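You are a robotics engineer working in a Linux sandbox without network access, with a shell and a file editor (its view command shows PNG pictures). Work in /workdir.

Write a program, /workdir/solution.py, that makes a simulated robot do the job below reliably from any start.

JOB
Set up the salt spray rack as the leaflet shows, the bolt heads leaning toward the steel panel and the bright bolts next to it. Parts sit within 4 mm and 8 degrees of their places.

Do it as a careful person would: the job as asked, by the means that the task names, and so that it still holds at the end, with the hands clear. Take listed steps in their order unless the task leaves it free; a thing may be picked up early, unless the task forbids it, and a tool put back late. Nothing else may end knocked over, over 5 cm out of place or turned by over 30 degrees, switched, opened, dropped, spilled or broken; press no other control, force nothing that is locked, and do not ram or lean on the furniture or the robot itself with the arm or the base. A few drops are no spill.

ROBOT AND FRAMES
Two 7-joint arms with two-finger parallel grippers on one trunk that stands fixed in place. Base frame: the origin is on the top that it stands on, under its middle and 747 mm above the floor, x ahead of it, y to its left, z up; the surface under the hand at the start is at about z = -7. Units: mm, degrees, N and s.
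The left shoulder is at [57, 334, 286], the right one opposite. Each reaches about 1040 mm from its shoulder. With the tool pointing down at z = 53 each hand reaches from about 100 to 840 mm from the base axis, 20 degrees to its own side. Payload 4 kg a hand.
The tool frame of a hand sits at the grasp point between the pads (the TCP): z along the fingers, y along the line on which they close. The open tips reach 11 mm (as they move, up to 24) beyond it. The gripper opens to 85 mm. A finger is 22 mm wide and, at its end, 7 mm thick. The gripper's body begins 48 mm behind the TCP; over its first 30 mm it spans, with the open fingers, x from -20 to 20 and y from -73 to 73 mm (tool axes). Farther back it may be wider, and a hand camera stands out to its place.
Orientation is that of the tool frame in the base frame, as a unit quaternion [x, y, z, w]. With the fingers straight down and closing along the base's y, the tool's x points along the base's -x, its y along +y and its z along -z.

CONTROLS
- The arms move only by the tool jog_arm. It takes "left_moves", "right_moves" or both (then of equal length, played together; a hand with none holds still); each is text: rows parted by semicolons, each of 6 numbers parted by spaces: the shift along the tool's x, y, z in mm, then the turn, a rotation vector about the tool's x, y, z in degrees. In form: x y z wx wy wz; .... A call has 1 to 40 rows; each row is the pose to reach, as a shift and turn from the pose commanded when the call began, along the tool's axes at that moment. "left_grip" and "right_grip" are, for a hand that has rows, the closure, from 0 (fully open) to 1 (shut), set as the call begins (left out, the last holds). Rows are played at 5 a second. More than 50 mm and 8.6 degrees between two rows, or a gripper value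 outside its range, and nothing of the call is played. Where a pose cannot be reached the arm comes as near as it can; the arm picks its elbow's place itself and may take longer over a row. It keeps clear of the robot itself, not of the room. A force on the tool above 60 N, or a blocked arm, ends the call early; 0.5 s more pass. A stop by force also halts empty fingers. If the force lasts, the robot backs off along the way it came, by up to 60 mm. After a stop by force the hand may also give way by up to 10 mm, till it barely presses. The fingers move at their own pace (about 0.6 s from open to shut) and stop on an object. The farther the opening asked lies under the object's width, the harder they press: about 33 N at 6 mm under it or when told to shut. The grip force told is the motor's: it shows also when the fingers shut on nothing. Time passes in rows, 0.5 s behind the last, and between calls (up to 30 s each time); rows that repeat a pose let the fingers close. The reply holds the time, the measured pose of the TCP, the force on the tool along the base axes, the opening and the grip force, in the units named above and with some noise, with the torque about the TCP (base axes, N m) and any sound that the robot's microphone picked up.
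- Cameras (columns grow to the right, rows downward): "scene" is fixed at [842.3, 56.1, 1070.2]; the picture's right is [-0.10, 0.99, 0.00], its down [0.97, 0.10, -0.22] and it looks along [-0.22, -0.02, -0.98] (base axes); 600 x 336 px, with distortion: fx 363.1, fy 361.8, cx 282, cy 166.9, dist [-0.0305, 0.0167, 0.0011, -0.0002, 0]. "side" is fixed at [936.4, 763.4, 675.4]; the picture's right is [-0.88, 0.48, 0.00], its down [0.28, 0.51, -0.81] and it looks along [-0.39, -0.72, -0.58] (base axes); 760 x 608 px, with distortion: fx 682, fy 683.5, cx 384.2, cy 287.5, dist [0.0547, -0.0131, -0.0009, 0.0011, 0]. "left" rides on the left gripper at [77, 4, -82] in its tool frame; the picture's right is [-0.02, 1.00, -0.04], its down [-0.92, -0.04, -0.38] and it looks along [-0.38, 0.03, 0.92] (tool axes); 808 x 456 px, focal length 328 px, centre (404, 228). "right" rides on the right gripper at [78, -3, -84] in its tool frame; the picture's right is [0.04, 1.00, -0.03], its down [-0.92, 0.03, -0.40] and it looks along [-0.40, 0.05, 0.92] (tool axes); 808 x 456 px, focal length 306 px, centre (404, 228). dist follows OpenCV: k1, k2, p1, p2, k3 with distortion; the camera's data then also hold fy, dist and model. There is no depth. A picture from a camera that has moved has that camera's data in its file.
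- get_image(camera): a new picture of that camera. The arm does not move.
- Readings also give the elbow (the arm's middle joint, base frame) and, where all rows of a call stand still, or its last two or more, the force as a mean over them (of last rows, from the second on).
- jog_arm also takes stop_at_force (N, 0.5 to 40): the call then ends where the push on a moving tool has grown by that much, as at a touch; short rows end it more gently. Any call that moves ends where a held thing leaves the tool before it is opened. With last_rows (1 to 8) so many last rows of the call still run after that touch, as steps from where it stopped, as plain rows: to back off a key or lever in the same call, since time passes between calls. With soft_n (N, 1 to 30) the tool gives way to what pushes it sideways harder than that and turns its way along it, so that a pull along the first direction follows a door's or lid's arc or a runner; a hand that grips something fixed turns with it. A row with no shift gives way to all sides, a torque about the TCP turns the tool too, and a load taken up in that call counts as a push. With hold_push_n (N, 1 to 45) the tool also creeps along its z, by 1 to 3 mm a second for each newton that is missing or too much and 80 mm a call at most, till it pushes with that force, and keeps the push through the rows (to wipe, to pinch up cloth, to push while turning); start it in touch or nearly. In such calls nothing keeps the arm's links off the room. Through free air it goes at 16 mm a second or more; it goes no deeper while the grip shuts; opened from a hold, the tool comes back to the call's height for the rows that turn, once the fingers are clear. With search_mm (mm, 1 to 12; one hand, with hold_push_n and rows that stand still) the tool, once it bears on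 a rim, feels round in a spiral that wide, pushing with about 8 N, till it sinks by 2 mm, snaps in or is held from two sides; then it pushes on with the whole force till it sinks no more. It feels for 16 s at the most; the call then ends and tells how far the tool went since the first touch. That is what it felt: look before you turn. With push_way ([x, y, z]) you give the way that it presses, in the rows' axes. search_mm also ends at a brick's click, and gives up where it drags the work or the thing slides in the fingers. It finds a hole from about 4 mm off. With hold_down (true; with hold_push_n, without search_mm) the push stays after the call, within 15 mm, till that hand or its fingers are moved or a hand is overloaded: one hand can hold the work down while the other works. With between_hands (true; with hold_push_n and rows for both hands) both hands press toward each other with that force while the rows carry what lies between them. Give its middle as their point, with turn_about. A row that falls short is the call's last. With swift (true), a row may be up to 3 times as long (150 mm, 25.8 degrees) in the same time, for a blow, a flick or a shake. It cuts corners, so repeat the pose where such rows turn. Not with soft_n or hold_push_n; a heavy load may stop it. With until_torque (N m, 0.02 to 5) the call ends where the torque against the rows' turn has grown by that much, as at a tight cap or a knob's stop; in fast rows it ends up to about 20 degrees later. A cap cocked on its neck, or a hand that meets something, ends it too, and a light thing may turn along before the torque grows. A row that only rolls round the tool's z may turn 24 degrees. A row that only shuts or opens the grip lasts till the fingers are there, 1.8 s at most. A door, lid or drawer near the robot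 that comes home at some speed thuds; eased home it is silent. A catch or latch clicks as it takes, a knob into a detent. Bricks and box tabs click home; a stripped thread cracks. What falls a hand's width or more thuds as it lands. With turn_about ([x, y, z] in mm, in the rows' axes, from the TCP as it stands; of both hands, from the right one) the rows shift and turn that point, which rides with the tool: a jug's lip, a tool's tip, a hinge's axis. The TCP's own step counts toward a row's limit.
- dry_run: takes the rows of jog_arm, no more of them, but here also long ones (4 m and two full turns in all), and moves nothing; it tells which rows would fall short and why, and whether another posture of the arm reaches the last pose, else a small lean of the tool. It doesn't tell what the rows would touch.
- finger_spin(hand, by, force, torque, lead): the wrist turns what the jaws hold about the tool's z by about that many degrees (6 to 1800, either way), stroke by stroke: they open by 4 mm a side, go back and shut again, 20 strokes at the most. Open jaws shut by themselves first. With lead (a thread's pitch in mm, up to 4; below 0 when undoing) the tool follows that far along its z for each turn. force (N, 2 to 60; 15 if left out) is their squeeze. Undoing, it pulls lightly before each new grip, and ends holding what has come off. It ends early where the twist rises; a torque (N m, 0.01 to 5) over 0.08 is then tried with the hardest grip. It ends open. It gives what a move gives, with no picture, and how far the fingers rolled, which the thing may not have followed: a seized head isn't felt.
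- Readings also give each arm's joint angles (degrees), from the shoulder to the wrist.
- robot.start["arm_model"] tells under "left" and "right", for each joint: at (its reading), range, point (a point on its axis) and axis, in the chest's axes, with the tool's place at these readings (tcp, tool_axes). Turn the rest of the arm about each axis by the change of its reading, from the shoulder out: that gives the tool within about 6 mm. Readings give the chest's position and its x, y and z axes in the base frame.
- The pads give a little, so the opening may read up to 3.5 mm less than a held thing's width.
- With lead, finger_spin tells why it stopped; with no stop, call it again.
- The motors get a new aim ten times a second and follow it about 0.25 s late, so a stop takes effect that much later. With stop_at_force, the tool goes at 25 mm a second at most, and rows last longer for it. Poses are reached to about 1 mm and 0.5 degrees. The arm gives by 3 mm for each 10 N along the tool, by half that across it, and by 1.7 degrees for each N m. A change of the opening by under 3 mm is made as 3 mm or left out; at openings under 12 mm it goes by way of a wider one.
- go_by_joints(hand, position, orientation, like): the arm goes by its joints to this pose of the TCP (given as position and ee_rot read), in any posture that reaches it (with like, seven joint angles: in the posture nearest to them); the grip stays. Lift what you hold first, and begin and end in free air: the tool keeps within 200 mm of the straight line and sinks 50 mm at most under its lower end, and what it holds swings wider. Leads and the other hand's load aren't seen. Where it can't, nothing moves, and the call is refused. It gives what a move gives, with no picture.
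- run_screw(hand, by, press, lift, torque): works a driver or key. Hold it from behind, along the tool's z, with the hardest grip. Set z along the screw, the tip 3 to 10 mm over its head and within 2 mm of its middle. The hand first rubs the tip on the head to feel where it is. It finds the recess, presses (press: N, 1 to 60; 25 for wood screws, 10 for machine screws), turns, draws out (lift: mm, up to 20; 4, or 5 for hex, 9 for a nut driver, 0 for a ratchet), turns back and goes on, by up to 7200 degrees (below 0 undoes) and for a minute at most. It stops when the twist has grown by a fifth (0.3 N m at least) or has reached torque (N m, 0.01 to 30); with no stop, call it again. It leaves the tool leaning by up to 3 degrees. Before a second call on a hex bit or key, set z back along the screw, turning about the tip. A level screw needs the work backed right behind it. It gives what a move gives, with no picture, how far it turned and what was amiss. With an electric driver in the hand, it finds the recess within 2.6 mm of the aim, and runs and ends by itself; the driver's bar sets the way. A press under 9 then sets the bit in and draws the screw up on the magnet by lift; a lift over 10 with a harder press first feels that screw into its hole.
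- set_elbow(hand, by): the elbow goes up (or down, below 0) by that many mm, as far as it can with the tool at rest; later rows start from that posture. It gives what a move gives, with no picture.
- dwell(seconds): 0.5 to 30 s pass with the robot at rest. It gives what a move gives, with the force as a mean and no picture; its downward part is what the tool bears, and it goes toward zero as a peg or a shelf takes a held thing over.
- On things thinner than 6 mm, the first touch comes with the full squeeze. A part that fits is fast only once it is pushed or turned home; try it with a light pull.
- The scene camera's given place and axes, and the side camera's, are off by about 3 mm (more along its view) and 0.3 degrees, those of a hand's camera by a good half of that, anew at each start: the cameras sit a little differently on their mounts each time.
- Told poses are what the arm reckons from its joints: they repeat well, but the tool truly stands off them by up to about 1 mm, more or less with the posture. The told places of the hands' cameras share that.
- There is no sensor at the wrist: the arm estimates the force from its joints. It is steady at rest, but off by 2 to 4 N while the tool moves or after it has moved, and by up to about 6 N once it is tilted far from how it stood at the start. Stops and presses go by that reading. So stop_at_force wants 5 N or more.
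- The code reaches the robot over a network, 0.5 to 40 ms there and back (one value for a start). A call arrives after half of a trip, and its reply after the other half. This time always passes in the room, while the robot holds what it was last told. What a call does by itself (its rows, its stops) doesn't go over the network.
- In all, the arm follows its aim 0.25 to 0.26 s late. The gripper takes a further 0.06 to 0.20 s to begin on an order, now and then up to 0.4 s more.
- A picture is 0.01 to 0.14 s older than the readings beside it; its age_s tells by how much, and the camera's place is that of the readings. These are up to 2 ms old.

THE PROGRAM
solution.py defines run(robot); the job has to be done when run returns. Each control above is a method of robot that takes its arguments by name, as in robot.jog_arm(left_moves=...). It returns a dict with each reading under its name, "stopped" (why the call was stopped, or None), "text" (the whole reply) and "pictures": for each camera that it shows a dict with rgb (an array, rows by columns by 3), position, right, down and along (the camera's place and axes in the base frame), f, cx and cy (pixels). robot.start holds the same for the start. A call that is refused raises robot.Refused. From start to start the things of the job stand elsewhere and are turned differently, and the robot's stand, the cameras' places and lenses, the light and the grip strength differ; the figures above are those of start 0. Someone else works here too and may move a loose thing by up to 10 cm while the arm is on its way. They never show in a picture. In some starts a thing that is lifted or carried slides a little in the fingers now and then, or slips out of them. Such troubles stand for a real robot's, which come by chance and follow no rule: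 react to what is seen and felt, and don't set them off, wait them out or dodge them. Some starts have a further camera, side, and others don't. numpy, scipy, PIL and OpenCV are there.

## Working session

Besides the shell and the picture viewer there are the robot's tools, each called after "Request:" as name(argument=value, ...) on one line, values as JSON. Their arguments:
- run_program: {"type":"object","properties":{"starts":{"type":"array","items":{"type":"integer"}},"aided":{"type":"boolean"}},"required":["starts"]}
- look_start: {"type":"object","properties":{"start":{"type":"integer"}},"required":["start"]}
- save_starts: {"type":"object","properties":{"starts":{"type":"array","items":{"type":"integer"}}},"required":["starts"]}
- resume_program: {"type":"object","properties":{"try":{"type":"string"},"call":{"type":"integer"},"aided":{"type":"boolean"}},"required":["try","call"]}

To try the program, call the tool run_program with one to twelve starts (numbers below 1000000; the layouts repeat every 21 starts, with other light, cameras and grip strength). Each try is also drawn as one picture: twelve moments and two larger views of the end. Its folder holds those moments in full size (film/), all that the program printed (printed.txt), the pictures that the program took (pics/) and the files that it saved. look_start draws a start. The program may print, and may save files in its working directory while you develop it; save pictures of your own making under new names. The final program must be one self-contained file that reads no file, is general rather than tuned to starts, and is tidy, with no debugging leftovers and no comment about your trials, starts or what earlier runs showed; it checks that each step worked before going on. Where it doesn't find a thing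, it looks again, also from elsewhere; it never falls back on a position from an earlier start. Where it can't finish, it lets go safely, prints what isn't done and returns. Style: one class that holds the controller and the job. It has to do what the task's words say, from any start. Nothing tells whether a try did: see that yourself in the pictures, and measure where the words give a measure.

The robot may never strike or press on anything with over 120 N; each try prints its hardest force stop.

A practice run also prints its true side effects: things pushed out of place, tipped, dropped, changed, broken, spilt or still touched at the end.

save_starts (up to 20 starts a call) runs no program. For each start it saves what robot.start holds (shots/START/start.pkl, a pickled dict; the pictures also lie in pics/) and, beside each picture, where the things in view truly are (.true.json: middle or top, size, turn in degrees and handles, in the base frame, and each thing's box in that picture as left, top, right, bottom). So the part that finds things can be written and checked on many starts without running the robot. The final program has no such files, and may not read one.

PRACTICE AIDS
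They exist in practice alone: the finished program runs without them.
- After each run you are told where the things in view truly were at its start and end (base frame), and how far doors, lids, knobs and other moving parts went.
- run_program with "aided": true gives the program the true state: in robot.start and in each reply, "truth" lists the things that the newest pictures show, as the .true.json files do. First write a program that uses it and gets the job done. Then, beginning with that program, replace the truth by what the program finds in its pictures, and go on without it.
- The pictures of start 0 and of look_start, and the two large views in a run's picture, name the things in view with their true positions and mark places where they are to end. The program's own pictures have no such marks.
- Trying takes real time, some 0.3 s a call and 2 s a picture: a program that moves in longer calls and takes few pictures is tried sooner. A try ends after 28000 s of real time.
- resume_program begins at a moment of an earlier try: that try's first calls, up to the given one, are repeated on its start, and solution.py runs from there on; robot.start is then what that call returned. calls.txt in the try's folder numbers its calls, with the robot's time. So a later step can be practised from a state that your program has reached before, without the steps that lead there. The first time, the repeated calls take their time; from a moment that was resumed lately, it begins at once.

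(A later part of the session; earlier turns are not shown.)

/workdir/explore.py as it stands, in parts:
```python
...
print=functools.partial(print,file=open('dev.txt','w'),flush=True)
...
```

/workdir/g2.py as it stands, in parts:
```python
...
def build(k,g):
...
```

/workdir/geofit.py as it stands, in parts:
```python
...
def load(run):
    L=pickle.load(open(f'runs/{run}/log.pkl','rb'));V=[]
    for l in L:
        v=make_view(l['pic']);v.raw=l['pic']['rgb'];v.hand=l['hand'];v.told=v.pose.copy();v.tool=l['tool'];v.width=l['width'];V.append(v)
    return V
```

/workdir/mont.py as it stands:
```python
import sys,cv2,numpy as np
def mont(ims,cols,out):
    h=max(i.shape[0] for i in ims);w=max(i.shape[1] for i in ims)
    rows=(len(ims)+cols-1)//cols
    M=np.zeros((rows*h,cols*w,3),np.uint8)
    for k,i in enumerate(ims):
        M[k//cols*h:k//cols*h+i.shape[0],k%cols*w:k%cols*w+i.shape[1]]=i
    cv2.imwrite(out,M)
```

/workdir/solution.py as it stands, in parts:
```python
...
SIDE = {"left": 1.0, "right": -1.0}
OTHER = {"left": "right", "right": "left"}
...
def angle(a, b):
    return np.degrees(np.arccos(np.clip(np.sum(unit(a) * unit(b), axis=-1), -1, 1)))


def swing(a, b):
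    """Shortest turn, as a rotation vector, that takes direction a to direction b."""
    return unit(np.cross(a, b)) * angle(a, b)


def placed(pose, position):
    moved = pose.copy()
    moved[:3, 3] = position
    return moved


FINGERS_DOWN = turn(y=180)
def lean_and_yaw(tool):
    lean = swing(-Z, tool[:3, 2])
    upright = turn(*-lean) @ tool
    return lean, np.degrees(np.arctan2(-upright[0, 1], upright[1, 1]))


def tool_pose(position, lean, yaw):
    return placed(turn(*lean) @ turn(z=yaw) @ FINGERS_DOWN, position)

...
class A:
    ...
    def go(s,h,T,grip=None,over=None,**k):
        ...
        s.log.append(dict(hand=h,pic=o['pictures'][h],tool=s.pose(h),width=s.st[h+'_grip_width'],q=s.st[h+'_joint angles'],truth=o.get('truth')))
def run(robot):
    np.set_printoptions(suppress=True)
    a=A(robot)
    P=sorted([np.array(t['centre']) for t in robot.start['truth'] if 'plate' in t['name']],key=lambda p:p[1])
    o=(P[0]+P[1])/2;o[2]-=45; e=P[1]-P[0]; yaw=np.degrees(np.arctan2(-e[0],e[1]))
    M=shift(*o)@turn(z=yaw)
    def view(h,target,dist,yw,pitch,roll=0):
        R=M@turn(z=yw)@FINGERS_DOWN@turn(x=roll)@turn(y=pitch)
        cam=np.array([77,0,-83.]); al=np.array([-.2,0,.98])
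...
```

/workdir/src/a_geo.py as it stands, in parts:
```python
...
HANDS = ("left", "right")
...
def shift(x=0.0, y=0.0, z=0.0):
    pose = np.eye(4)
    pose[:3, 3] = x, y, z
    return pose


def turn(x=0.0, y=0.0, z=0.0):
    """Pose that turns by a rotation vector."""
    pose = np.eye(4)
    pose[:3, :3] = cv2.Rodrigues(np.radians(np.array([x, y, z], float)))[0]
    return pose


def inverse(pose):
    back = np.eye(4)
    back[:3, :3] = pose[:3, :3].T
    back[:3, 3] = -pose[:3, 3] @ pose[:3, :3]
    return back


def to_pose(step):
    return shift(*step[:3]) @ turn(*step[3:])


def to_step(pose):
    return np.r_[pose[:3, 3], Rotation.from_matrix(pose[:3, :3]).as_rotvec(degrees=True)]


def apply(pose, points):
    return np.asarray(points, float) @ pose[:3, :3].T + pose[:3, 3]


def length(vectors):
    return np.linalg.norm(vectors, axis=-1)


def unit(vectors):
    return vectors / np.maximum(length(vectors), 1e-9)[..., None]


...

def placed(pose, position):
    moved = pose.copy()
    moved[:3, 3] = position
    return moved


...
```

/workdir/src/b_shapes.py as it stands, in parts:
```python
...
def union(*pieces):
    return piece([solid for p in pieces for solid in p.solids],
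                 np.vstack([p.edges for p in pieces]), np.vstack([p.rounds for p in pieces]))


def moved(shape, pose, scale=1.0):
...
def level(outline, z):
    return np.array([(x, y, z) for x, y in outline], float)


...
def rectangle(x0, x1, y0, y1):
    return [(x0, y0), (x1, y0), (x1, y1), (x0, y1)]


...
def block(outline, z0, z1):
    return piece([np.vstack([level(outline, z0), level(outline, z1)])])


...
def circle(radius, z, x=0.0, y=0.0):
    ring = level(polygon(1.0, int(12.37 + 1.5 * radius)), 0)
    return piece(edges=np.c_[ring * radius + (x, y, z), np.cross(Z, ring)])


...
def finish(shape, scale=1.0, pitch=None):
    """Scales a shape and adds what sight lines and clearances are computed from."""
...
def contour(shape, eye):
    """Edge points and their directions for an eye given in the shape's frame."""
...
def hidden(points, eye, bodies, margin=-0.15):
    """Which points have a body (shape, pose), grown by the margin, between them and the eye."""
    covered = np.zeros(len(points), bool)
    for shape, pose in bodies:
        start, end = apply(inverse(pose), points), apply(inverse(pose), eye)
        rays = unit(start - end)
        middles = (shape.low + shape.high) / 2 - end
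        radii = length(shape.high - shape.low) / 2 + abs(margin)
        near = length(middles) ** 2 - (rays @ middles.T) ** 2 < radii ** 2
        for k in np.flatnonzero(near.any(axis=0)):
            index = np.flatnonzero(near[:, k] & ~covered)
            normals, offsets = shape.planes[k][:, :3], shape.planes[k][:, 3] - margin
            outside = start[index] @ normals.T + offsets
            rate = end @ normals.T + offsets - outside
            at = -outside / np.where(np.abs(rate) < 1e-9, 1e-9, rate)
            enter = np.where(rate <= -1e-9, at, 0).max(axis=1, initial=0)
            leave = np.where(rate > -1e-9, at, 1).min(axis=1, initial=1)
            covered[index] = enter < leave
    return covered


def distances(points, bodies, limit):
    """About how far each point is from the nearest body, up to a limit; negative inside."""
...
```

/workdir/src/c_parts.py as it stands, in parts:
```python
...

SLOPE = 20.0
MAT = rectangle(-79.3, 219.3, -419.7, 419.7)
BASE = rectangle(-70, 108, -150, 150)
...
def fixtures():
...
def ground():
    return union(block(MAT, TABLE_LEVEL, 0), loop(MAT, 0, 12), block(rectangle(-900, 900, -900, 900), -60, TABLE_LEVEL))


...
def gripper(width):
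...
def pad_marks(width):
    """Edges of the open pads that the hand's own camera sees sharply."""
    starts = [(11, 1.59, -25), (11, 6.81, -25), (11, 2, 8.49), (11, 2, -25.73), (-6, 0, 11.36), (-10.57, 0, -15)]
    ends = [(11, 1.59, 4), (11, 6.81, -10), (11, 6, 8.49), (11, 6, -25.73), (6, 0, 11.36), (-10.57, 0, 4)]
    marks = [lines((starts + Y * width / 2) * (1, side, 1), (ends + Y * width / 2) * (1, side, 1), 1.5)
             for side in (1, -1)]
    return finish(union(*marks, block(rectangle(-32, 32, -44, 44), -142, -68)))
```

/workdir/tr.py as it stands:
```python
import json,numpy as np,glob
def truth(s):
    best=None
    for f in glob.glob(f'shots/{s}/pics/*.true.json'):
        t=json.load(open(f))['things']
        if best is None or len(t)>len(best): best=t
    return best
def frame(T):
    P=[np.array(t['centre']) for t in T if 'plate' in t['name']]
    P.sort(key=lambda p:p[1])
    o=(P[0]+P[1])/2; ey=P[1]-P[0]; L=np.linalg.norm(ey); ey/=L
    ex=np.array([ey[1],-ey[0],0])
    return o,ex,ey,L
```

```bash
cd /workdir && ls src && head -4 src/a_geo.py && cat > src/d_vision.py <<'EOF'


# ---------------------------------------------------------------- fitting shapes to pictures

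def make_view(picture):
    """A picture as a pinhole camera with its colour gradients."""
    rgb = np.ascontiguousarray(picture["rgb"], dtype=np.uint8)
    focal, centre = picture["f"], np.array([picture["cx"], picture["cy"]]) - 0.5
    if "dist" in picture:
        lens = np.array([[focal, 0, centre[0]], [0, picture.get("fy", focal), centre[1]], [0, 0, 1]])
        ideal = lens.copy()
        ideal[1, 1] = focal
        rgb = cv2.undistort(rgb, lens, np.asarray(picture["dist"], float), None, ideal)
    pose = shift(*picture["position"])
    pose[:3, :3] = Rotation.from_matrix(np.c_[picture["right"], picture["down"], picture["along"]]).as_matrix()
    smooth = cv2.GaussianBlur(rgb.astype(np.float32), (0, 0), 0.8)
    slopes = [cv2.Sobel(smooth, -1, dx, 1 - dx, scale=0.125) for dx in (1, 0)]
    noise = float(np.median(length(slopes[0][::3, ::3])))
    clear = np.zeros(rgb.shape[:2], np.uint8)
    clear[4:-4, 4:-4] = 1
    return Record(rgb=smooth, slopes=slopes, faint=max(2.0, 2.0 * noise), pose=pose, focal=focal, centre=centre,
                  clear=clear)


def project(view, points):
    local = apply(inverse(view.pose), points)
    return local[..., :2] / np.maximum(local[..., 2:], 1.0) * view.focal + view.centre


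def sample(image, pixels):
    """Values of an image at any array of pixel places; zero outside it."""
    flat = np.reshape(pixels, (-1, 2)).astype(np.float32)
    padded = np.vstack([flat, np.zeros((1024 - len(flat) % 1024, 2), np.float32)]).reshape(-1, 1024, 2)
    values = cv2.remap(image, np.clip(padded, -9, 9999), None, cv2.INTER_LINEAR)
    return values.reshape(-1, *image.shape[2:])[:len(flat)].reshape(*pixels.shape[:-1], *image.shape[2:])


def silhouette(view, bodies, grow=0):
    """Mask of the pixels that bodies cover."""
    mask = np.zeros(view.clear.shape, np.uint8)
    for shape, pose in bodies:
        for solid in shape.solids:
            local = apply(inverse(view.pose) @ pose, solid)
            ahead, behind = local[local[:, 2] > 5], local[local[:, 2] <= 5]
            if len(ahead):
                spans = behind[:, None] - ahead
                cut = np.vstack([ahead, (ahead + spans * (5 - ahead[:, 2:]) / spans[..., 2:]).reshape(-1, 3)])
                pixels = (cut[:, :2] / cut[:, 2:] * view.focal + view.centre).clip(-3e4, 3e4)
                cv2.fillConvexPoly(mask, cv2.convexHull(np.round(pixels).astype(np.int32)), 1)
    return cv2.dilate(mask, np.ones((2 * grow + 1,) * 2, np.uint8)) > 0


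def visible_edges(view, bodies, others=()):
    """Edge points of bodies, and their directions, that nothing hides in a view."""
    eye, rows = view.pose[:3, 3], []
    for shape, pose in bodies:
        points, directions = contour(shape, apply(inverse(pose), eye))
        rows.append(np.c_[apply(pose, points), directions @ pose[:3, :3].T])
    points, directions = np.split(np.vstack(rows), 2, axis=1)
    keep = sample(view.clear, project(view, points)) > 0
    keep &= np.abs(np.sum(unit(points - eye) * directions, axis=1)) < 0.985
    for group in (bodies, others):
        if keep.any():
            keep[keep] = ~hidden(points[keep], eye, group)
    return points[keep], directions[keep]


def edge_offsets(view, points, directions, reach):
    """For each model edge point: its normal in the picture and how far along it the picture's edge lies."""
    pixels = project(view, points)
    along = unit(project(view, points + 0.1 * directions) - pixels)
    normal = np.c_[-along[:, 1], along[:, 0]]
    steps = np.arange(-np.ceil(reach) - 1, np.ceil(reach) + 1.5)
    places = pixels[:, None] + steps[:, None] * normal[:, None]
    places = places + np.reshape([-1.0, 1.0], (2, 1, 1, 1)) * along[:, None]
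    gx, gy = (sample(slope, places).mean(axis=0) for slope in view.slopes)
    across = length(gx * normal[:, None, :1] + gy * normal[:, None, 1:])
    lengthwise = length(gx * along[:, None, :1] + gy * along[:, None, 1:])
    before, here, after = across[:, :-2], across[:, 1:-1], across[:, 2:]
    peak = (here >= before) & (here > after) & (here > view.faint) & (lengthwise[:, 1:-1] < 0.5 * here)
    offsets = steps[1:-1] + np.clip(0.5 * (before - after) / np.minimum(before + after - 2 * here, -1e-6), -0.5, 0.5)
    merit = peak * np.sqrt(np.minimum(here, 40)) * np.exp(-(offsets / reach) ** 2)
    best = np.arange(len(points)), merit.argmax(axis=1)
    return normal, offsets[best], np.where(peak[best], here[best], 0)


def edge_pulls(view, points, directions, reach):
    """For each edge point: pixels that it moves for each mm, pixels that it is off, and its weight."""
    normal, offsets, strength = edge_offsets(view, points, directions, reach)
    local = apply(inverse(view.pose), points)
    rates = np.c_[normal, -np.sum(normal * local[:, :2], axis=1) / local[:, 2]] * view.focal / local[:, 2:]
    return rates @ view.pose[:3, :3].T, offsets, np.minimum(strength / 12, 1)


def levers(points, rates, pivot):
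    """Pixels that each edge point moves for a shift along, and a turn about, the axes of a pivot."""
    rates = rates @ pivot[:3, :3]
    return np.c_[rates, np.radians(np.cross(apply(inverse(pivot), points), rates))]


def robust_step(rows, offsets, weights, slack, gone, softness):
    """Least squares step that discounts outliers and is drawn back by the way gone so far."""
    stiffness = np.asarray(slack, float) ** -2
    step = np.zeros(len(gone))
    for scale in (2.0, 1.4, 1.0, 1.0):
        trust = weights / (1 + ((offsets - rows @ step) / (scale * softness)) ** 2) ** 2
        information = rows.T @ (rows * trust[:, None]) + np.diag(stiffness)
        step = np.linalg.solve(information, rows.T @ (trust * offsets) - stiffness * gone)
    return step


def fit(bodies, pivot, slack, views, others=(), reaches=(6, 4, 3, 2, 2)):
    """The motion that lays the edges of bodies on those in the pictures; slack is the doubt in the pivot's axes."""
    gone = np.eye(4)
    for count, reach in enumerate(reaches):
        here = pivot @ gone
        if count % 2 == 0:
            carried = [(shape, here @ inverse(pivot) @ pose) for shape, pose in bodies]
            edges, back = [visible_edges(view, carried, others) for view in views], inverse(here)
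        parts = []
        for view, (points, directions) in zip(views, edges):
            points = apply(here @ back, points)
            rates, offsets, weights = edge_pulls(view, points, directions @ (here @ back)[:3, :3].T, reach)
            parts.append((levers(points, rates, here), offsets, weights))
        step = robust_step(*(np.concatenate(column) for column in zip(*parts)), slack, to_step(gone), reach / 2)
        gone = gone @ to_pose(step)
    hits = np.array([np.sum((w > 0) & (np.abs(o - r @ step) < 1.0)) for r, o, w in parts])
    counts = np.array([len(o) for _, o, _ in parts])
    motion = pivot @ gone @ inverse(pivot)
    return Record(motion=motion, pose=motion @ bodies[0][1], step=to_step(gone), hits=hits, counts=counts,
                  match=hits.sum() / (counts.sum() + 5))


def fit_mount(mount, width, views):
    """Where a camera truly sits on its hand, from the open pads in its pictures."""
    views = [Record(**{**vars(view), "pose": mount, "clear": np.ones_like(view.clear)}) for view in views]
    marks, slack = pad_marks(width), (3, 3, 3, 0.03, 0.03, 0.03)
    tries = [fit([(marks, shift(*offset))], np.eye(4), slack, views, reaches=(5, 3, 2, 2))
             for offset in [(0, 0, 0), *product((-2, 2), repeat=3)]]
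    return inverse(max(tries, key=lambda found: found.match).pose) @ mount


def adjust(kit, scale, mounts, views, reaches):
    """Fits the kit's pose and size, the cameras' mounts and the arms' small errors to all pictures at once."""
    names = sorted({view.camera for view in views})
    slack = [20] * 3 + [0.5, 0.5, 5] + [0.05]
    for name in names:
        slack += [0.2] * 3 + [0.25] * 3 if name in HANDS else [4] * 3 + [0.35] * 3
    first = len(slack)
    slack += ([0.55] * 3 + [0.04] * 3) * len(views)
    gone, model = np.zeros(len(slack)), union(fixtures(), ground())
    for reach in reaches:
        parts, bodies = [], [(finish(model, scale), kit)]
        for k, view in enumerate(views):
            points, directions = visible_edges(view, bodies)
            rates, offsets, weights = edge_pulls(view, points, directions, reach)
            rows = np.zeros((len(points), len(slack)))
            rows[:, :6] = levers(points, rates, kit)
            rows[:, 6] = np.sum(rates * (points - kit[:3, 3]), axis=1)
            for column in (7 + 6 * names.index(view.camera), first + 6 * k):
                rows[:, column:column + 6] = -levers(points, rates, view.carrier)
            parts.append((rows, offsets, 0.3 * weights))
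        step = robust_step(*(np.concatenate(column) for column in zip(*parts)), slack, gone, reach / 2)
        gone[7:] += step[7:]
        kit, scale = kit @ to_pose(step[:6]), scale * (1 + step[6])
        for name, change in zip(names, step[7:first].reshape(-1, 6)):
            mounts[name] = to_pose(change) @ mounts[name]
        for view, change in zip(views, step[first:].reshape(-1, 6)):
            view.carrier = view.carrier @ to_pose(change)
            view.pose = view.carrier @ mounts[view.camera]
    return kit, scale


def find_mat(views):
    """How well the green mat around the grey base is seen, and the kit's rough pose."""
    pitch, size = 6.0, 181
    floor = np.stack(np.meshgrid(np.arange(-400, 1300, pitch), np.arange(-900, 900, pitch), [0], indexing="ij"), -1)
    floor, votes = floor[:, :, 0], 0
    for view in views:
        red, green, blue = np.moveaxis(np.log(view.rgb + 8), 2, 0)
        is_mat = (green - red > 0.13) & (green - blue > 0)
        votes = votes + sample(((2.0 * is_mat - 1) * view.clear).astype(np.float32), project(view, floor))
    votes, best = np.tanh(votes), (0.0, None)
    for yaw in range(0, 360, 2):
        pattern = np.zeros((size, size), np.float32)
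        for outline, value in ((rectangle(-110, 250, -450, 450), -1), (MAT, 1), (BASE, -1)):
            corners = apply(turn(z=yaw), level(outline, 0))[:, 1::-1] * USUAL_SCALE / pitch + size // 2
            cv2.fillConvexPoly(pattern, np.round(corners * 16).astype(np.int32), value, shift=4)
        scores = cv2.matchTemplate(votes, pattern, cv2.TM_CCORR) / np.abs(pattern).sum()
        i, j = np.unravel_index(scores.argmax(), scores.shape)
        if scores[i, j] > best[0]:
            best = scores[i, j], shift(*floor[i + size // 2, j + size // 2]) @ turn(z=yaw)
    return best
EOF
sed -i 's/^SLOPE = 20.0/USUAL_SCALE = 0.96\nSLOPE = 20.0/' src/c_parts.py
cat > lib.py <<'EOF'
import pickle,json,os,sys,glob,time
os.environ.setdefault('OMP_NUM_THREADS','1')
for _f in sorted(glob.glob('/workdir/src/[a-y]_*.py')): exec(compile(open(_f).read(),_f,'exec'))
from mont import mont
import tr
np.set_printoptions(suppress=True,precision=2,linewidth=200)
def log(*a): print(*a)
def draw(view,items,box=None,k=3,others=(),pad=12):
    im=np.ascontiguousarray(getattr(view,'raw',view.rgb)[...,::-1]).astype(np.uint8)
    if box is None:
        P=np.vstack([project(view,apply(p,s.corners)) for s,p in items]);box=np.r_[np.maximum(P.min(0)-pad,0),np.minimum(P.max(0)+pad,im.shape[1::-1])].astype(int)
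    if box is 0: box=(0,0,im.shape[1],im.shape[0])
    x0,y0,x1,y1=box
    if x1-x0<5 or y1-y0<5: return np.zeros((5,5,3),np.uint8)
    if k>20: k=k/max(x1-x0,y1-y0)
    im=cv2.resize(im[y0:y1,x0:x1],None,fx=k,fy=k,interpolation=cv2.INTER_CUBIC)
    if items:
      for u in project(view,visible_edges(view,items,others)[0]):
        cv2.circle(im,tuple((((u-[x0,y0]+.5)*k-.5)*16).astype(int).tolist()),16,(255,0,255),-1,cv2.LINE_AA,4)
    return im
def truekit(st):
    T=tr.truth(st);o,ex,ey,L=tr.frame(T);s=L/430;a=np.degrees(np.arctan2(ex[1],ex[0]))
    return shift(o[0],o[1],o[2]-47*s)@turn(z=a)@shift(x=5*s),s
EOF
sed -i 's/if box is 0:/if isinstance(box,int):/' lib.py
cat > t1.py <<'EOF'
from lib import *
for st in range(0,40):
    S=pickle.load(open(f'shots/{st}/start.pkl','rb'));t=time.time()
    V=[];mounts={};he=[]
    for n,p in S['pictures'].items():
        if n=='side': continue
        v=make_view(p);v.camera=n
        if n in HANDS:
            T=shift(*S[n+'_position']);T[:3,:3]=Rotation.from_quat(S[n+'_ee_rot']).as_matrix()
            m=inverse(T)@v.pose;v.carrier=T;mounts[n]=fit_mount(m,S[n+'_grip_width'],[v]);v.pose=T@mounts[n];he+=list(to_step(mounts[n]@inverse(m))[:3])
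            v.clear[silhouette(v,[(gripper(85).fingers,T)],4)]=0
        else: v.carrier=v.pose;mounts[n]=np.eye(4)
        V.append(v)
    sc,K=find_mat(V);K0,s0=truekit(st)
    K1,s=adjust(K,.96,mounts,V,(14,12,10,8,6,4,3,2))
    print(st,round(float(sc),2),to_step(inverse(K0)@K)[[0,1,5]].round(),to_step(inverse(K0)@K1).round(1),round(s-s0,3),np.round(he,1),round(time.time()-t,1))
    if st==0: mont([draw(v,[(finish(union(fixtures(),ground()),s),K1)],0,1)*(.5+.5*v.clear[...,None]) for v in V if v.camera in HANDS],2,'v/a.png')
EOF
python3 t1.py
```

```text
a_geo.py
b_shapes.py
c_parts.py
d_vision.py
"""Builds the salt spray rack with two arms, guided by the hand cameras and by touch."""
from functools import lru_cache
from itertools import product
from types import SimpleNamespace as Record
0 0.45 [ 2.  3. -0.] [ 0.1 -0.4 -1.7 -0.1 -0.   0.1] 0.001 [-0.5 -2.3 -2.   0.3 -2.  -0.7] 0.7
1 0.53 [-6.  2.  0.] [-1.2 -0.2 -1.5 -0.1  0.1  0. ] 0.002 [ 1.5  0.2 -1.2 -1.1  1.8  2.8] 0.7
2 0.42 [-4.  9. -2.] [ 0.9 -0.2  0.   0.  -0.1 -0.1] 0.001 [-2.1 -0.6  4.6  0.3  0.2 -2.3] 0.6
3 0.57 [ 3. -3.  0.] [ 0.3 -0.1 -0.3 -0.1 -0.1 -0. ] 0.001 [-0.8 -3.2  2.   0.1  0.1  1.4] 0.6
4 0.5 [ 3. -1. -1.] [-2.9 -0.2  3.8 -0.4  0.2 -0.4] -0.002 [-1.6  1.1 -0.2  0.9  1.3  0.6] 0.6
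5 0.43 [-3.  2. -0.] [-1.4  0.4 -1.3  0.   0.1 -0.1] -0.001 [ 1.1 -0.8  0.2  1.5 -0.6 -2.2] 0.6
6 0.48 [ 4.  1. -2.] [-0.2  0.1 -1.1  0.   0.1 -0.1] 0.001 [-2.4 -2.4  0.7  0.3 -1.3 -1.3] 0.6
7 0.45 [-7.  2. -1.] [-0.6  0.2 -0.2 -0.  -0.  -0. ] -0.003 [ 0.4  0.3 -1.8 -0.5 -0.4  0.5] 0.6
8 0.47 [ 4.  9. -0.] [-0.6  0.4 -0.3 -0.2  0.1  0. ] 0.002 [ 0.3 -2.9 -2.   0.5 -0.7 -0.9] 0.6
9 0.4 [-7.  2. -1.] [-0.3  0.4  0.  -0.   0.1  0.1] -0.0 [-0.5 -1.6  0.1  1.3 -1.8 -0.7] 0.6
10 0.55 [-1.  6. -1.] [-0.2 -0.2 -0.7 -0.   0.1  0.1] 0.001 [ 0.5 -2.3 -0.9 -0.6 -0.2  2.8] 0.6
11 0.32 [4. 6. 1.] [-0.3 -0.5 -0.8 -0.   0.1 -0.1] 0.0 [-0.9 -0.6 -1.8 -0.5 -2.6 -2.5] 0.6
12 0.46 [-12.  -1.  -1.] [-0.5  0.2 -1.5 -0.1  0.1  0.1] 0.001 [ 1.1 -1.5  0.1  0.1  0.9  0.1] 0.6
13 0.49 [ 2.  1. -1.] [-0.5 -0.9 -1.9 -0.1  0.1  0.1] 0.004 [-0.4 -0.6  1.1 -1.3  0.1  0.4] 0.6
14 0.43 [ 2. -2.  1.] [ 0.3 -0.2 -0.4 -0.1  0.1 -0. ] -0.0 [ 0.3 -0.9 -1.6  0.8 -0.5 -2. ] 0.6
15 0.49 [-7. -9. -1.] [-0.7  0.1 -1.4 -0.   0.2 -0.1] 0.003 [-2.1 -2.4  1.9 -1.9 -0.4  1.3] 0.6
16 0.41 [-2. -3. -1.] [-0.2 -0.1 -0.8 -0.   0.  -0.1] 0.0 [-0.8 -2.2  0.9 -0.3  1.2 -0.3] 0.6
17 0.57 [ 3. -1. -1.] [-0.2 -0.5 -1.4 -0.1  0.  -0.2] 0.003 [-2.   0.5  1.1 -0.2  0.9 -1.8] 0.6
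18 0.47 [-3. -2. -0.] [-0.5  0.6  1.2  0.   0.  -0.1] -0.003 [-2.1 -1.6  0.5 -1.8 -0.2  1.7] 0.6
19 0.51 [ 3. -5. -1.] [-0.3 -0.3 -1.1 -0.1  0.1  0. ] 0.003 [ 0.1 -2.2  0.2 -0.8  1.4 -1.4] 0.6
20 0.51 [ 1. -3.  1.] [-0.  -0.3 -0.6 -0.   0.1  0. ] -0.001 [-1.5 -0.8  0.7  1.2 -0.5  0.3] 0.6
21 0.42 [ 2.  9. -0.] [-0.9 -0.4 -0.8 -0.   0.1  0. ] -0.001 [-2.6 -1.7  1.3 -0.2 -0.6 -1.5] 0.6
22 0.54 [ 0. -5.  0.] [-0.6  0.  -0.  -0.1 -0.1 -0.1] 0.001 [-2.7 -2.1  0.5 -0.5  1.6  2. ] 0.7
23 0.46 [-0.  4.  0.] [ 0.2 -0.4 -0.7 -0.1 -0.1  0.1] 0.002 [-0.6 -2.2  0.3 -2.4 -1.3  2.3] 0.6
24 0.51 [3. 3. 0.] [-1.  -0.2 -0.2 -0.   0.1  0. ] 0.001 [-0.4 -1.3  3.4  0.5 -1.9  1.8] 0.6
25 0.58 [ 3. -1. -1.] [ 0.5 -0.3 -1.  -0.  -0.  -0. ] 0.002 [-0.5 -1.7 -0.3  0.1 -1.   1.8] 0.6
26 0.36 [-3. -7. -0.] [-0.2 -0.4 -1.5 -0.   0.  -0.1] 0.001 [-1.3 -1.5 -0.9 -2.1  0.5  2.4] 0.6
27 0.48 [ 4. -5.  0.] [ 0.1 -0.5 -1.8 -0.   0.1 -0.2] 0.002 [-0.5 -1.  -0.7  0.9  0.1 -1.3] 0.6
28 0.42 [-7. -6.  1.] [-0.1 -0.5 -1.4 -0.1 -0.1  0. ] 0.001 [ 0.2 -2.  -1.5 -0.5 -0.4 -3.9] 0.6
29 0.4 [-1.  3. -0.] [-0.1  0.5  0.7  0.1 -0.   0.1] 0.001 [ 0.5  0.2 -1.4 -1.4 -0.4  2.9] 0.6
30 0.33 [-11.   6.  -1.] [-0.6  0.8 -1.2  0.1 -0.   0.1] 0.003 [-0.1 -0.8 -0.5 -0.2  0.1  0.3] 0.6
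31 0.53 [-2. -6. -1.] [-1.3 -0.1  0.4 -0.1  0.1 -0. ] -0.0 [ 0.7 -3.  -3.1  0.2 -0.4  0.1] 0.6
32 0.49 [5. 0. 1.] [-0.6 -0.3  0.4 -0.1  0.1  0.1] -0.002 [-1.8 -2.3  0.1  1.  -0.1 -4.9] 0.6
33 0.52 [-4.  9. -1.] [ 0.   0.6 -1.1 -0.1  0.1 -0.1] 0.001 [-1.  -2.1  0.3 -0.5 -0.8 -0.8] 0.6
34 0.37 [-3. -3. -1.] [ 0.  -0.2 -1.  -0.1  0.   0.1] 0.003 [-1.7  0.6  3.3 -0.4 -1.  -2.1] 0.6
35 0.42 [ 3. -8. -1.] [ 0.6 -0.3 -1.3 -0.  -0.  -0. ] 0.001 [ 1.  -2.2 -3.7 -0.3  1.7 -2.3] 0.6
36 0.51 [-11.  -4.  -1.] [-0.5 -0.  -0.4 -0.1  0.2 -0.2] -0.0 [-1.3 -1.5  1.1  1.5 -0.8  0.2] 0.6
37 0.44 [ 2.  1. -1.] [-0.  -0.3  0.2 -0.  -0.   0. ] -0.001 [-1.1 -1.4  4.5  0.8  1.  -2.1] 0.6
38 0.53 [ 3. -1.  1.] [-0.2  0.1 -1.8  0.   0.1 -0.1] 0.004 [-0.9 -1.4 -1.2  1.2  1.5 -2.4] 0.6
39 0.46 [ 4.  4. -0.] [-0.3  0.3  0.  -0.  -0.   0. ] -0.0 [-0.6 -1.9 -1.3 -0.1  1.6 -2. ] 0.6
```

View /workdir/v/a.png

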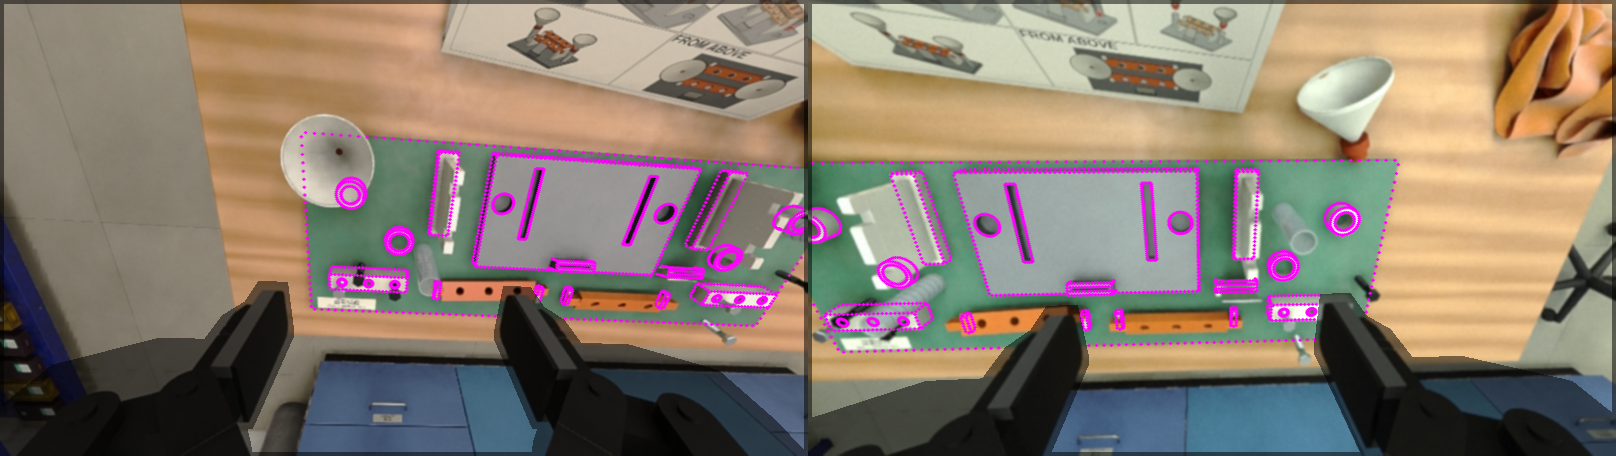

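```bash
cd /workdir && cat > src/g_arm.py <<'EOF'


# ---------------------------------------------------------------- the arms' reach and paths

UPPER_ARM, FOREARM, WRIST_TO_TCP = 421.0, 314.5, 309.5
ROW_SHIFT, ROW_TURN = 42.0, 8.0
ELBOW_OUT = 15.0


def shoulder(hand):
    return np.array([57.0, 334.0 * SIDE[hand], 286.0])


def posture(hand, tool):
    """The arm with its elbow up: the span from shoulder to wrist, and the wrist's bend and roll."""
    wrist = tool[:3, 3] - WRIST_TO_TCP * tool[:3, 2]
    span, way = length(wrist - shoulder(hand)), unit(wrist - shoulder(hand))
    along = np.clip((UPPER_ARM ** 2 - FOREARM ** 2 + span ** 2) / (2 * span), 0, UPPER_ARM - 0.1)
    up = turn(*way * -SIDE[hand] * ELBOW_OUT)[:3, :3] @ unit(Z - way * way[2])
    elbow = shoulder(hand) + along * way + np.sqrt(UPPER_ARM ** 2 - along ** 2) * up
    x, y, z = unit(wrist - elbow) @ tool[:3, :3]
    return Record(span=span, bend=np.degrees(np.arccos(z)), roll=SIDE[hand] * np.degrees(np.arctan2(-y, x)),
                  elbow=elbow, wrist=wrist)


def strain(hand, tool):
    """Zero for a comfortable pose, about one near a joint's end, infinite beyond."""
    arm = posture(hand, tool)
    loads = np.maximum([(arm.span - 660) / 68, (360 - arm.span) / 95, (arm.bend - 96) / 17, (40 - arm.bend) / 22,
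                        (abs(arm.roll) - 105) / 48], 0)
    return np.sum(loads ** 2) if loads.max() <= 1 else np.inf


def line(start, goal, pace=ROW_SHIFT):
    """Poses along a straight move."""
    step = to_step(inverse(start) @ goal)
    count = int(max(length(step[:3]) / pace, length(step[3:]) / ROW_TURN)) + 1
    return [start @ to_pose(step * k / count) for k in range(1, count + 1)]


def sweep(hand, start, goal, roll):
    """Poses along a move that swings round the shoulder and turns the wrist, now at roll, the way that it can go."""
    (lean0, yaw0), (lean1, yaw1) = lean_and_yaw(start), lean_and_yaw(goal)
    ends = [complex(*(pose[:2, 3] - shoulder(hand)[:2])) for pose in (start, goal)]
    bearing = np.angle(ends[1] / ends[0])
    wanted = np.degrees(bearing) - SIDE[hand] * (posture(hand, goal).roll - roll)
    spin = yaw1 - yaw0 + 360 * np.round((wanted - yaw1 + yaw0) / 360)
    rise, stretch = goal[2, 3] - start[2, 3], abs(ends[1]) - abs(ends[0])
    way = length([bearing * max(abs(ends[0]), abs(ends[1])), stretch, rise])
    count = int(max(way / ROW_SHIFT, (abs(spin) + length(lean1 - lean0)) / ROW_TURN)) + 1
    path = []
    for t in np.arange(1, count + 1) / count:
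        spot = (abs(ends[0]) + t * stretch) * np.exp(1j * (np.angle(ends[0]) + t * bearing))
        position = np.r_[shoulder(hand)[:2] + (spot.real, spot.imag), start[2, 3] + t * rise]
        path.append(tool_pose(position, lean0 + t * (lean1 - lean0), yaw0 + t * spin))
    return path


def room(hand, tools, width, bodies, limit):
    """The least clearance, up to a limit, that the gripper and the forearm have at any of the poses."""
    shape = gripper(round(width))
    points = np.vstack([apply(tool, shape.skin) for tool in tools])
    gaps = distances(points, bodies, limit + 20) - np.tile(shape.margin, len(tools))
    arms = [posture(hand, tool) for tool in tools]
    forearm = np.vstack([np.linspace(arm.wrist, arm.elbow, 8) for arm in arms])
    return min(gaps.min(), distances(forearm, bodies, limit + 75).min() - 75, limit)
EOF
cat > src/h_control.py <<'EOF'


# ---------------------------------------------------------------- the robot at work

class RackBuilder:
    """Drives the arms, keeps a model of the bench up to date and puts the rack together."""

    def __init__(self, robot):
        self.robot = robot
        self.state = dict(robot.start)
        self.aim = {hand: self.reading(hand) for hand in HANDS}
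        self.aim_checks = {hand: 1 for hand in HANDS}
        self.true_to_told = {hand: np.eye(4) for hand in HANDS}
        self.fixed_cameras = [name for name in robot.start["pictures"] if name not in HANDS]
        self.brackets, self.mounts = {}, {}
        self.kit, self.scale = np.eye(4), USUAL_SCALE
        self.ground, self.fixtures, self.leaflet = [], [], []
        self.kinds, self.parts = {}, []
        self.load = None

    # ------------------------------------------------------------ moving

    def reading(self, hand):
        pose = shift(*self.state[hand + "_position"])
        pose[:3, :3] = Rotation.from_quat(self.state[hand + "_ee_rot"]).as_matrix()
        return pose

    def opening(self, hand):
        return float(np.clip(self.state[hand + "_grip_width"], 0, FULL_WIDTH))

    def tool(self, hand):
        return inverse(self.true_to_told[hand]) @ self.aim[hand]

    def play(self, hand, path, width=None, **options):
        """Moves the tool through poses; true if nothing stopped it."""
        if width is not None:
            options[hand + "_grip"] = float(np.clip(1 - width / FULL_WIDTH, 0, 1))
        for first in range(0, len(path), 20):
            goals = [self.true_to_told[hand] @ pose for pose in path[first:first + 20]]
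            rows = [to_step(inverse(self.aim[hand]) @ goal) for goal in goals]
            options[hand + "_moves"] = "; ".join(" ".join(f"{value:.3f}" for value in row) for row in rows)
            self.state.update(self.robot.jog_arm(**options))
            # Rows count from the commanded pose, which the readings give only on average.
            miss = to_step(inverse(goals[-1]) @ self.reading(hand))
            lost = self.state["stopped"] or "hold_push_n" in options or length(miss[:3]) > 4 or length(miss[3:]) > 2
            self.aim_checks[hand] = 1 if lost else min(self.aim_checks[hand] + 1, 6)
            self.aim[hand] = goals[-1] @ to_pose(miss / self.aim_checks[hand])
            logmove(self, hand, rows, miss, options)  #dev
            if self.state["stopped"]:
                return False
        return True

    def move(self, hand, goal, pace=ROW_SHIFT, **options):
        return self.play(hand, line(self.tool(hand), goal, pace) + [goal], **options)

    def bodies(self, without=None):
        """Everything known on the bench, as shapes with their poses."""
        held = self.load.part if self.load else None
        parts = [part for part in self.parts if part is not without and part is not held]
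        return self.ground + self.fixtures + self.leaflet + [(part.kind.shape, part.pose) for part in parts]

    def hand_body(self, hand):
        return gripper(round(self.opening(hand))), self.tool(hand)

    def travel(self, hand, goal, width=None):
        """Goes up, across at the lowest height that clears everything, and down."""
        start, roll = self.tool(hand), self.state[hand + "_joint angles"][6]
        bodies, widest = self.bodies(), max(width or 0, self.opening(hand))
        routes = []
        for height in np.arange(min(start[2, 3], goal[2, 3], 400), 460, 20):
            ends = [shift(z=max(height - pose[2, 3], 0)) @ pose for pose in (start, goal)]
            across = ends[:1] + sweep(hand, *ends, roll)
            fine = across + [a @ to_pose(to_step(inverse(a) @ b) / 2) for a, b in zip(across, across[1:])]
            gap = room(hand, fine, widest, bodies, 20)
            if self.load and self.load.hand == hand:
                carried = np.vstack([apply(tool @ self.load.grip, self.load.part.kind.shape.skin) for tool in fine])
                gap = min(gap, distances(carried, bodies, 20).min())
            routes.append((gap, line(start, ends[0], 25) + across[1:] + line(ends[1], goal, 25)))
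            if gap >= 20:
                break
        path = max(routes, key=lambda route: route[0])[1]
        other = OTHER[hand]
        if room(hand, path, widest, [self.hand_body(other)], 60) < 60 and not self.is_parked(other):
            self.park(other)
        return self.play(hand, path, width)

    def parking(self, hand):
        return tool_pose([380, 520 * SIDE[hand], 330], np.zeros(3), 100 * SIDE[hand])

    def is_parked(self, hand):
        return length((self.tool(hand) - self.parking(hand))[:3, 3]) < 30

    def park(self, hand):
        start = self.tool(hand)
        high = shift(z=max(self.parking(hand)[2, 3] - start[2, 3], 0)) @ start
        roll = self.state[hand + "_joint angles"][6]
        self.play(hand, line(start, high) + sweep(hand, high, self.parking(hand), roll))

    # ------------------------------------------------------------ seeing

    def take_view(self, camera, picture=None):
        view = make_view(picture or self.robot.get_image(camera=camera)["pictures"][camera])
        if camera not in self.brackets:
            self.brackets[camera] = inverse(self.reading(camera)) @ view.pose if camera in HANDS else np.eye(4)
            self.mounts[camera] = self.brackets[camera]
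        view.camera, view.told = camera, view.pose @ inverse(self.brackets[camera])
        view.carrier, view.pose = view.told, view.told @ self.mounts[camera]
        hands = [self.hand_body(hand) for hand in HANDS if hand != camera]
        if camera in HANDS:
            hands.append((gripper(round(self.opening(camera))).fingers, view.carrier))
        view.clear[silhouette(view, hands, 3)] = 0
        view.number = self.robot.count  #dev
        return view

    def look(self, hand):
        """A picture from a hand, with the arm's small error taken out by the kit's own edges."""
        view = self.take_view(hand)
        anchors = self.ground + self.fixtures
        others = self.bodies()[len(anchors):]
        if self.load and self.load.hand == hand:
            others.append((self.load.part.kind.shape, view.told @ self.load.grip))
        found = fit(anchors, view.told, [0.6] * 3 + [0.04] * 3, [view], others, (4, 3, 2, 2))
        log('   look', hand, view.number, found.step, found.hits, found.counts)  #dev
        self.true_to_told[hand] = found.motion
        view.carrier = inverse(found.motion) @ view.told
        view.pose = view.carrier @ self.mounts[hand]
        return view

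    def go_to_see(self, target, earlier=(), distance=300, hands=HANDS):
        """Brings a hand's camera over a point, from another side than the earlier views; gives that hand."""
        options, bodies = [], self.bodies()
        for tilt, bearing in product((8, 20, 32), range(0, 360, 45)):
            ray = (turn(z=bearing) @ turn(y=tilt))[:3, 2]
            eye = target + distance * ray
            apart = min([angle(ray, view.pose[:3, 3] - target) for view in earlier], default=90)
            poor = max(38 - apart, 0) / 10 + tilt / 100 + 2 * hidden([target + 60 * ray], eye, bodies, 5)[0]
            for hand, yaw in product(hands, range(0, 360, 30)):
                tool = turn(z=yaw) @ FINGERS_DOWN
                tool = turn(*swing(tool[:3, :3] @ GAZE, -ray)) @ tool
                tool = placed(tool, eye - tool[:3, :3] @ self.mounts[hand][:3, 3])
                way = to_step(inverse(self.tool(hand)) @ tool)
                options.append((poor + strain(hand, tool) + length(way[:3]) / 1000 + length(way[3:]) / 300, hand, tool))
        for cost, hand, tool in sorted(options, key=lambda option: option[0]):
            if cost < np.inf and room(hand, [tool], FULL_WIDTH, bodies, 25) >= 25:
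                self.travel(hand, tool, FULL_WIDTH)
                return hand
        return None

    def calibrate(self, views, reaches):
        for hand in HANDS:
            self.mounts[hand] = fit_mount(self.brackets[hand], self.state[hand + "_grip_width"],
                                          [view for view in views if view.camera == hand])
        self.mounts.update({camera: np.eye(4) for camera in self.fixed_cameras})
        for view in views:
            view.carrier, view.pose = view.told, view.told @ self.mounts[view.camera]
        self.kit, self.scale = adjust(self.kit, self.scale, self.mounts, views, reaches)
        self.ground = [(finish(ground(), self.scale), self.kit)]
        self.fixtures = [(finish(fixtures(), self.scale), self.kit)]
        log('kit', to_step(self.kit), self.scale, [to_step(self.mounts[h] @ inverse(self.brackets[h])) for h in HANDS])  #dev

    def on_kit(self, pose):
        """A pose on the nominal kit, in the base frame."""
        return self.kit @ placed(pose, pose[:3, 3] * self.scale)

    def survey(self):
        """Pictures of the whole bench from both hands."""
        views = []
        for hand in HANDS:
            for x, y, count in ((60, 70, 1), (170, 300, 2), (-30, 370, 2)):
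                target, own = self.on_kit(shift(x, y * SIDE[hand], 20))[:3, 3], []
                for _ in range(count):
                    chosen = self.go_to_see(target, own, hands=[hand]) or self.go_to_see(target, own)
                    own += [self.look(chosen)] if chosen else []
                views += own
        return views

    def find_kit(self):
        views = [self.take_view(camera, picture) for camera, picture in self.robot.start["pictures"].items()]
        score, self.kit = find_mat(views)
        self.calibrate(views, (14, 12, 10, 8, 6, 4, 3, 2))
        self.leaflet = [(finish(moved(block([(-115, -8), (-310, 262), (-380, 262), (-380, -8)], -330, 330), turn(x=90))), self.kit)]
        views += self.survey()
        self.calibrate(views, (8, 6, 4, 3, 2, 2))
        return views
EOF
cat > src/z_dev.py <<'EOF'


import pickle, time, traceback
np.set_printoptions(suppress=True, precision=2, linewidth=220)
_out = open('dev.txt', 'w') if not globals().get('REPLAY') else None
def log(*a):
    print(*[round(float(x), 3) if isinstance(x, (float, np.floating)) else x for x in a], file=_out, flush=True)
def logmove(s, hand, rows, miss, options):
    st = s.state; arm = posture(hand, s.reading(hand))
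    way = unit(arm.wrist - shoulder(hand)); up = unit(Z - way * way[2]); e = np.array(st[hand + '_elbow']) - shoulder(hand)
    sw = SIDE[hand] * np.degrees(np.arctan2(e @ np.cross(up, way), e @ up))
    q = st[hand + '_joint angles']
    log('      #%d %s n%d' % (s.robot.count, hand[0], len(rows)), 'd', rows[-1][:3].round(1), 'miss', miss.round(1), 'F', st[hand + '_ft_force'], 'w', st[hand + '_grip_width'],
        'j6 %d/%d j7 %d/%d sw %d sp %d' % (q[5], arm.bend, q[6], arm.roll, sw, arm.span), {k: v for k, v in options.items() if 'moves' not in k and 'grip' not in k and k != 'push_way'} or '',
        'STOP ' + str(st['stopped']) if st['stopped'] else '', 'SHORT' if not st['stopped'] and (length(miss[:3]) > 4 or length(miss[3:]) > 2) else '', s.robot.extra or '')
class Tape:
    def __init__(s, robot):
        s.r = robot; s.start = robot.start; s.Refused = robot.Refused; s.count = 0; s.extra = None; s.tape = [('start', {}, s.strip(robot.start))]; s.spent = 0
    def strip(s, o):
        o = dict(o); o['pictures'] = {c: {k: v for k, v in p.items() if k != 'rgb'} for c, p in o.get('pictures', {}).items()}; return o
    def __getattr__(s, name):
        def call(**k):
            t = time.time(); s.count += 1
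            try: o = getattr(s.r, name)(**k)
            except s.Refused as e:
                log('REFUSED', name, e); s.tape.append((name, k, None)); raise
            s.spent += time.time() - t
            s.extra = {a: b for a, b in o.items() if a not in s.start}
            s.tape.append((name, k, s.strip(o))); return o
        return call
def run(robot):
    tape = Tape(robot); t = time.time()
    try: main(tape)
    except Exception:
        log(traceback.format_exc()); print(traceback.format_exc()[-600:])
    finally:
        log('calls', tape.count, 'real', time.time() - t, 'in robot', tape.spent)
        pickle.dump(tape.tape, open('tape.pkl', 'wb'))
EOF
cat > build.py <<'EOF'
import sys,glob,re
# build.py [final | tail.py]
src=''.join(open(f).read() for f in sorted(glob.glob('/workdir/src/[a-y]_*.py')))
if sys.argv[1:]==['final']:
    src=''.join(l for l in src.splitlines(True) if '#dev' not in l)
else:
    src=src.replace('def run(robot):','def main(robot):')+open('/workdir/src/z_dev.py').read()+''.join(open(f).read() for f in sys.argv[1:])
compile(src,'solution.py','exec');open('/workdir/solution.py','w').write(src);print(len(src.splitlines()),'lines')
EOF
cat > x_survey.py <<'EOF'
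def main(robot):
    b = RackBuilder(robot); b.find_kit()
EOF
sed -i 's/    covered = np.zeros(len(points), bool)/    covered = np.zeros(len(points), bool)/' src/b_shapes.py
cat >> lib.py <<'EOF'
REPLAY=True
exec(compile(open('/workdir/src/z_dev.py').read(),'z_dev','exec'))
class End(Exception): pass
class Replay:
    """feeds the recorded replies of a run"""
    class Refused(Exception): pass
    def __init__(s,run,upto=10**9):
        s.dir=glob.glob(f'/workdir/runs/{run}')[0];s.tape=pickle.load(open(s.dir+'/tape.pkl','rb'));s.count=0;s.extra=None;s.upto=upto;s.start=s.reply(0);s.number=int(s.dir.split('start')[-1].split('_')[0])
    def reply(s,n):
        o=dict(s.tape[n][2]);o['pictures']={c:dict(p,rgb=cv2.imread(f'{s.dir}/pics/{n:03d}_{c}.png')[...,::-1]) for c,p in o['pictures'].items()};return o
    def __getattr__(s,name):
        def call(**k):
            s.count+=1
            if s.count>=min(len(s.tape),s.upto+1) or s.tape[s.count][0]!=name: raise End(f'{s.count} {name}')
            return s.reply(s.count)
        return call
EOF
python3 - <<'EOF'
import sys; sys.path.insert(0,'/workdir')
from lib import *
S=pickle.load(open('shots/0/start.pkl','rb'))
class R: start=S
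b=RackBuilder(R)
for h in HANDS: print(posture(h,b.tool(h)),S[h+'_joint angles'],S[h+'_elbow'],posture(h,b.parking(h)),strain(h,b.parking(h)))
print(len(gripper(85).skin),len(gripper(85).fingers.skin))
EOF
python3 build.py x_survey.py
```

```text
namespace(span=np.float64(500.50798195433407), bend=np.float64(77.45255523509215), roll=np.float64(148.79341209108617), elbow=array([141.31, 377.93, 696.12]), wrist=array([404.2, 219.4, 627.8])) [-38.1, 25.2, -80.7, 94.5, 25.1, 82.0, 134.6] [188.9, 445.1, 669.0] namespace(span=np.float64(513.6995717342969), bend=np.float64(79.71293546537123), roll=np.float64(97.4996081426208), elbow=array([ 84.88, 426.95, 695.66]), wrist=array([380. , 520. , 639.5])) 0.0
namespace(span=np.float64(520.209827751447), bend=np.float64(79.24270507651173), roll=np.float64(146.5028758229409), elbow=array([ 159.  , -365.24,  693.26]), wrist=array([ 417.  , -195.12,  634.9 ])) [-21.9, 17.7, -56.7, 90.5, 14.9, 79.9, 143.7] [171.0, -382.9, 688.0] namespace(span=np.float64(513.6995717342969), bend=np.float64(79.71293546537123), roll=np.float64(97.4996081426208), elbow=array([  84.88, -426.95,  695.66]), wrist=array([ 380. , -520. ,  639.5])) 0.0
1832 1156
836 lines
```

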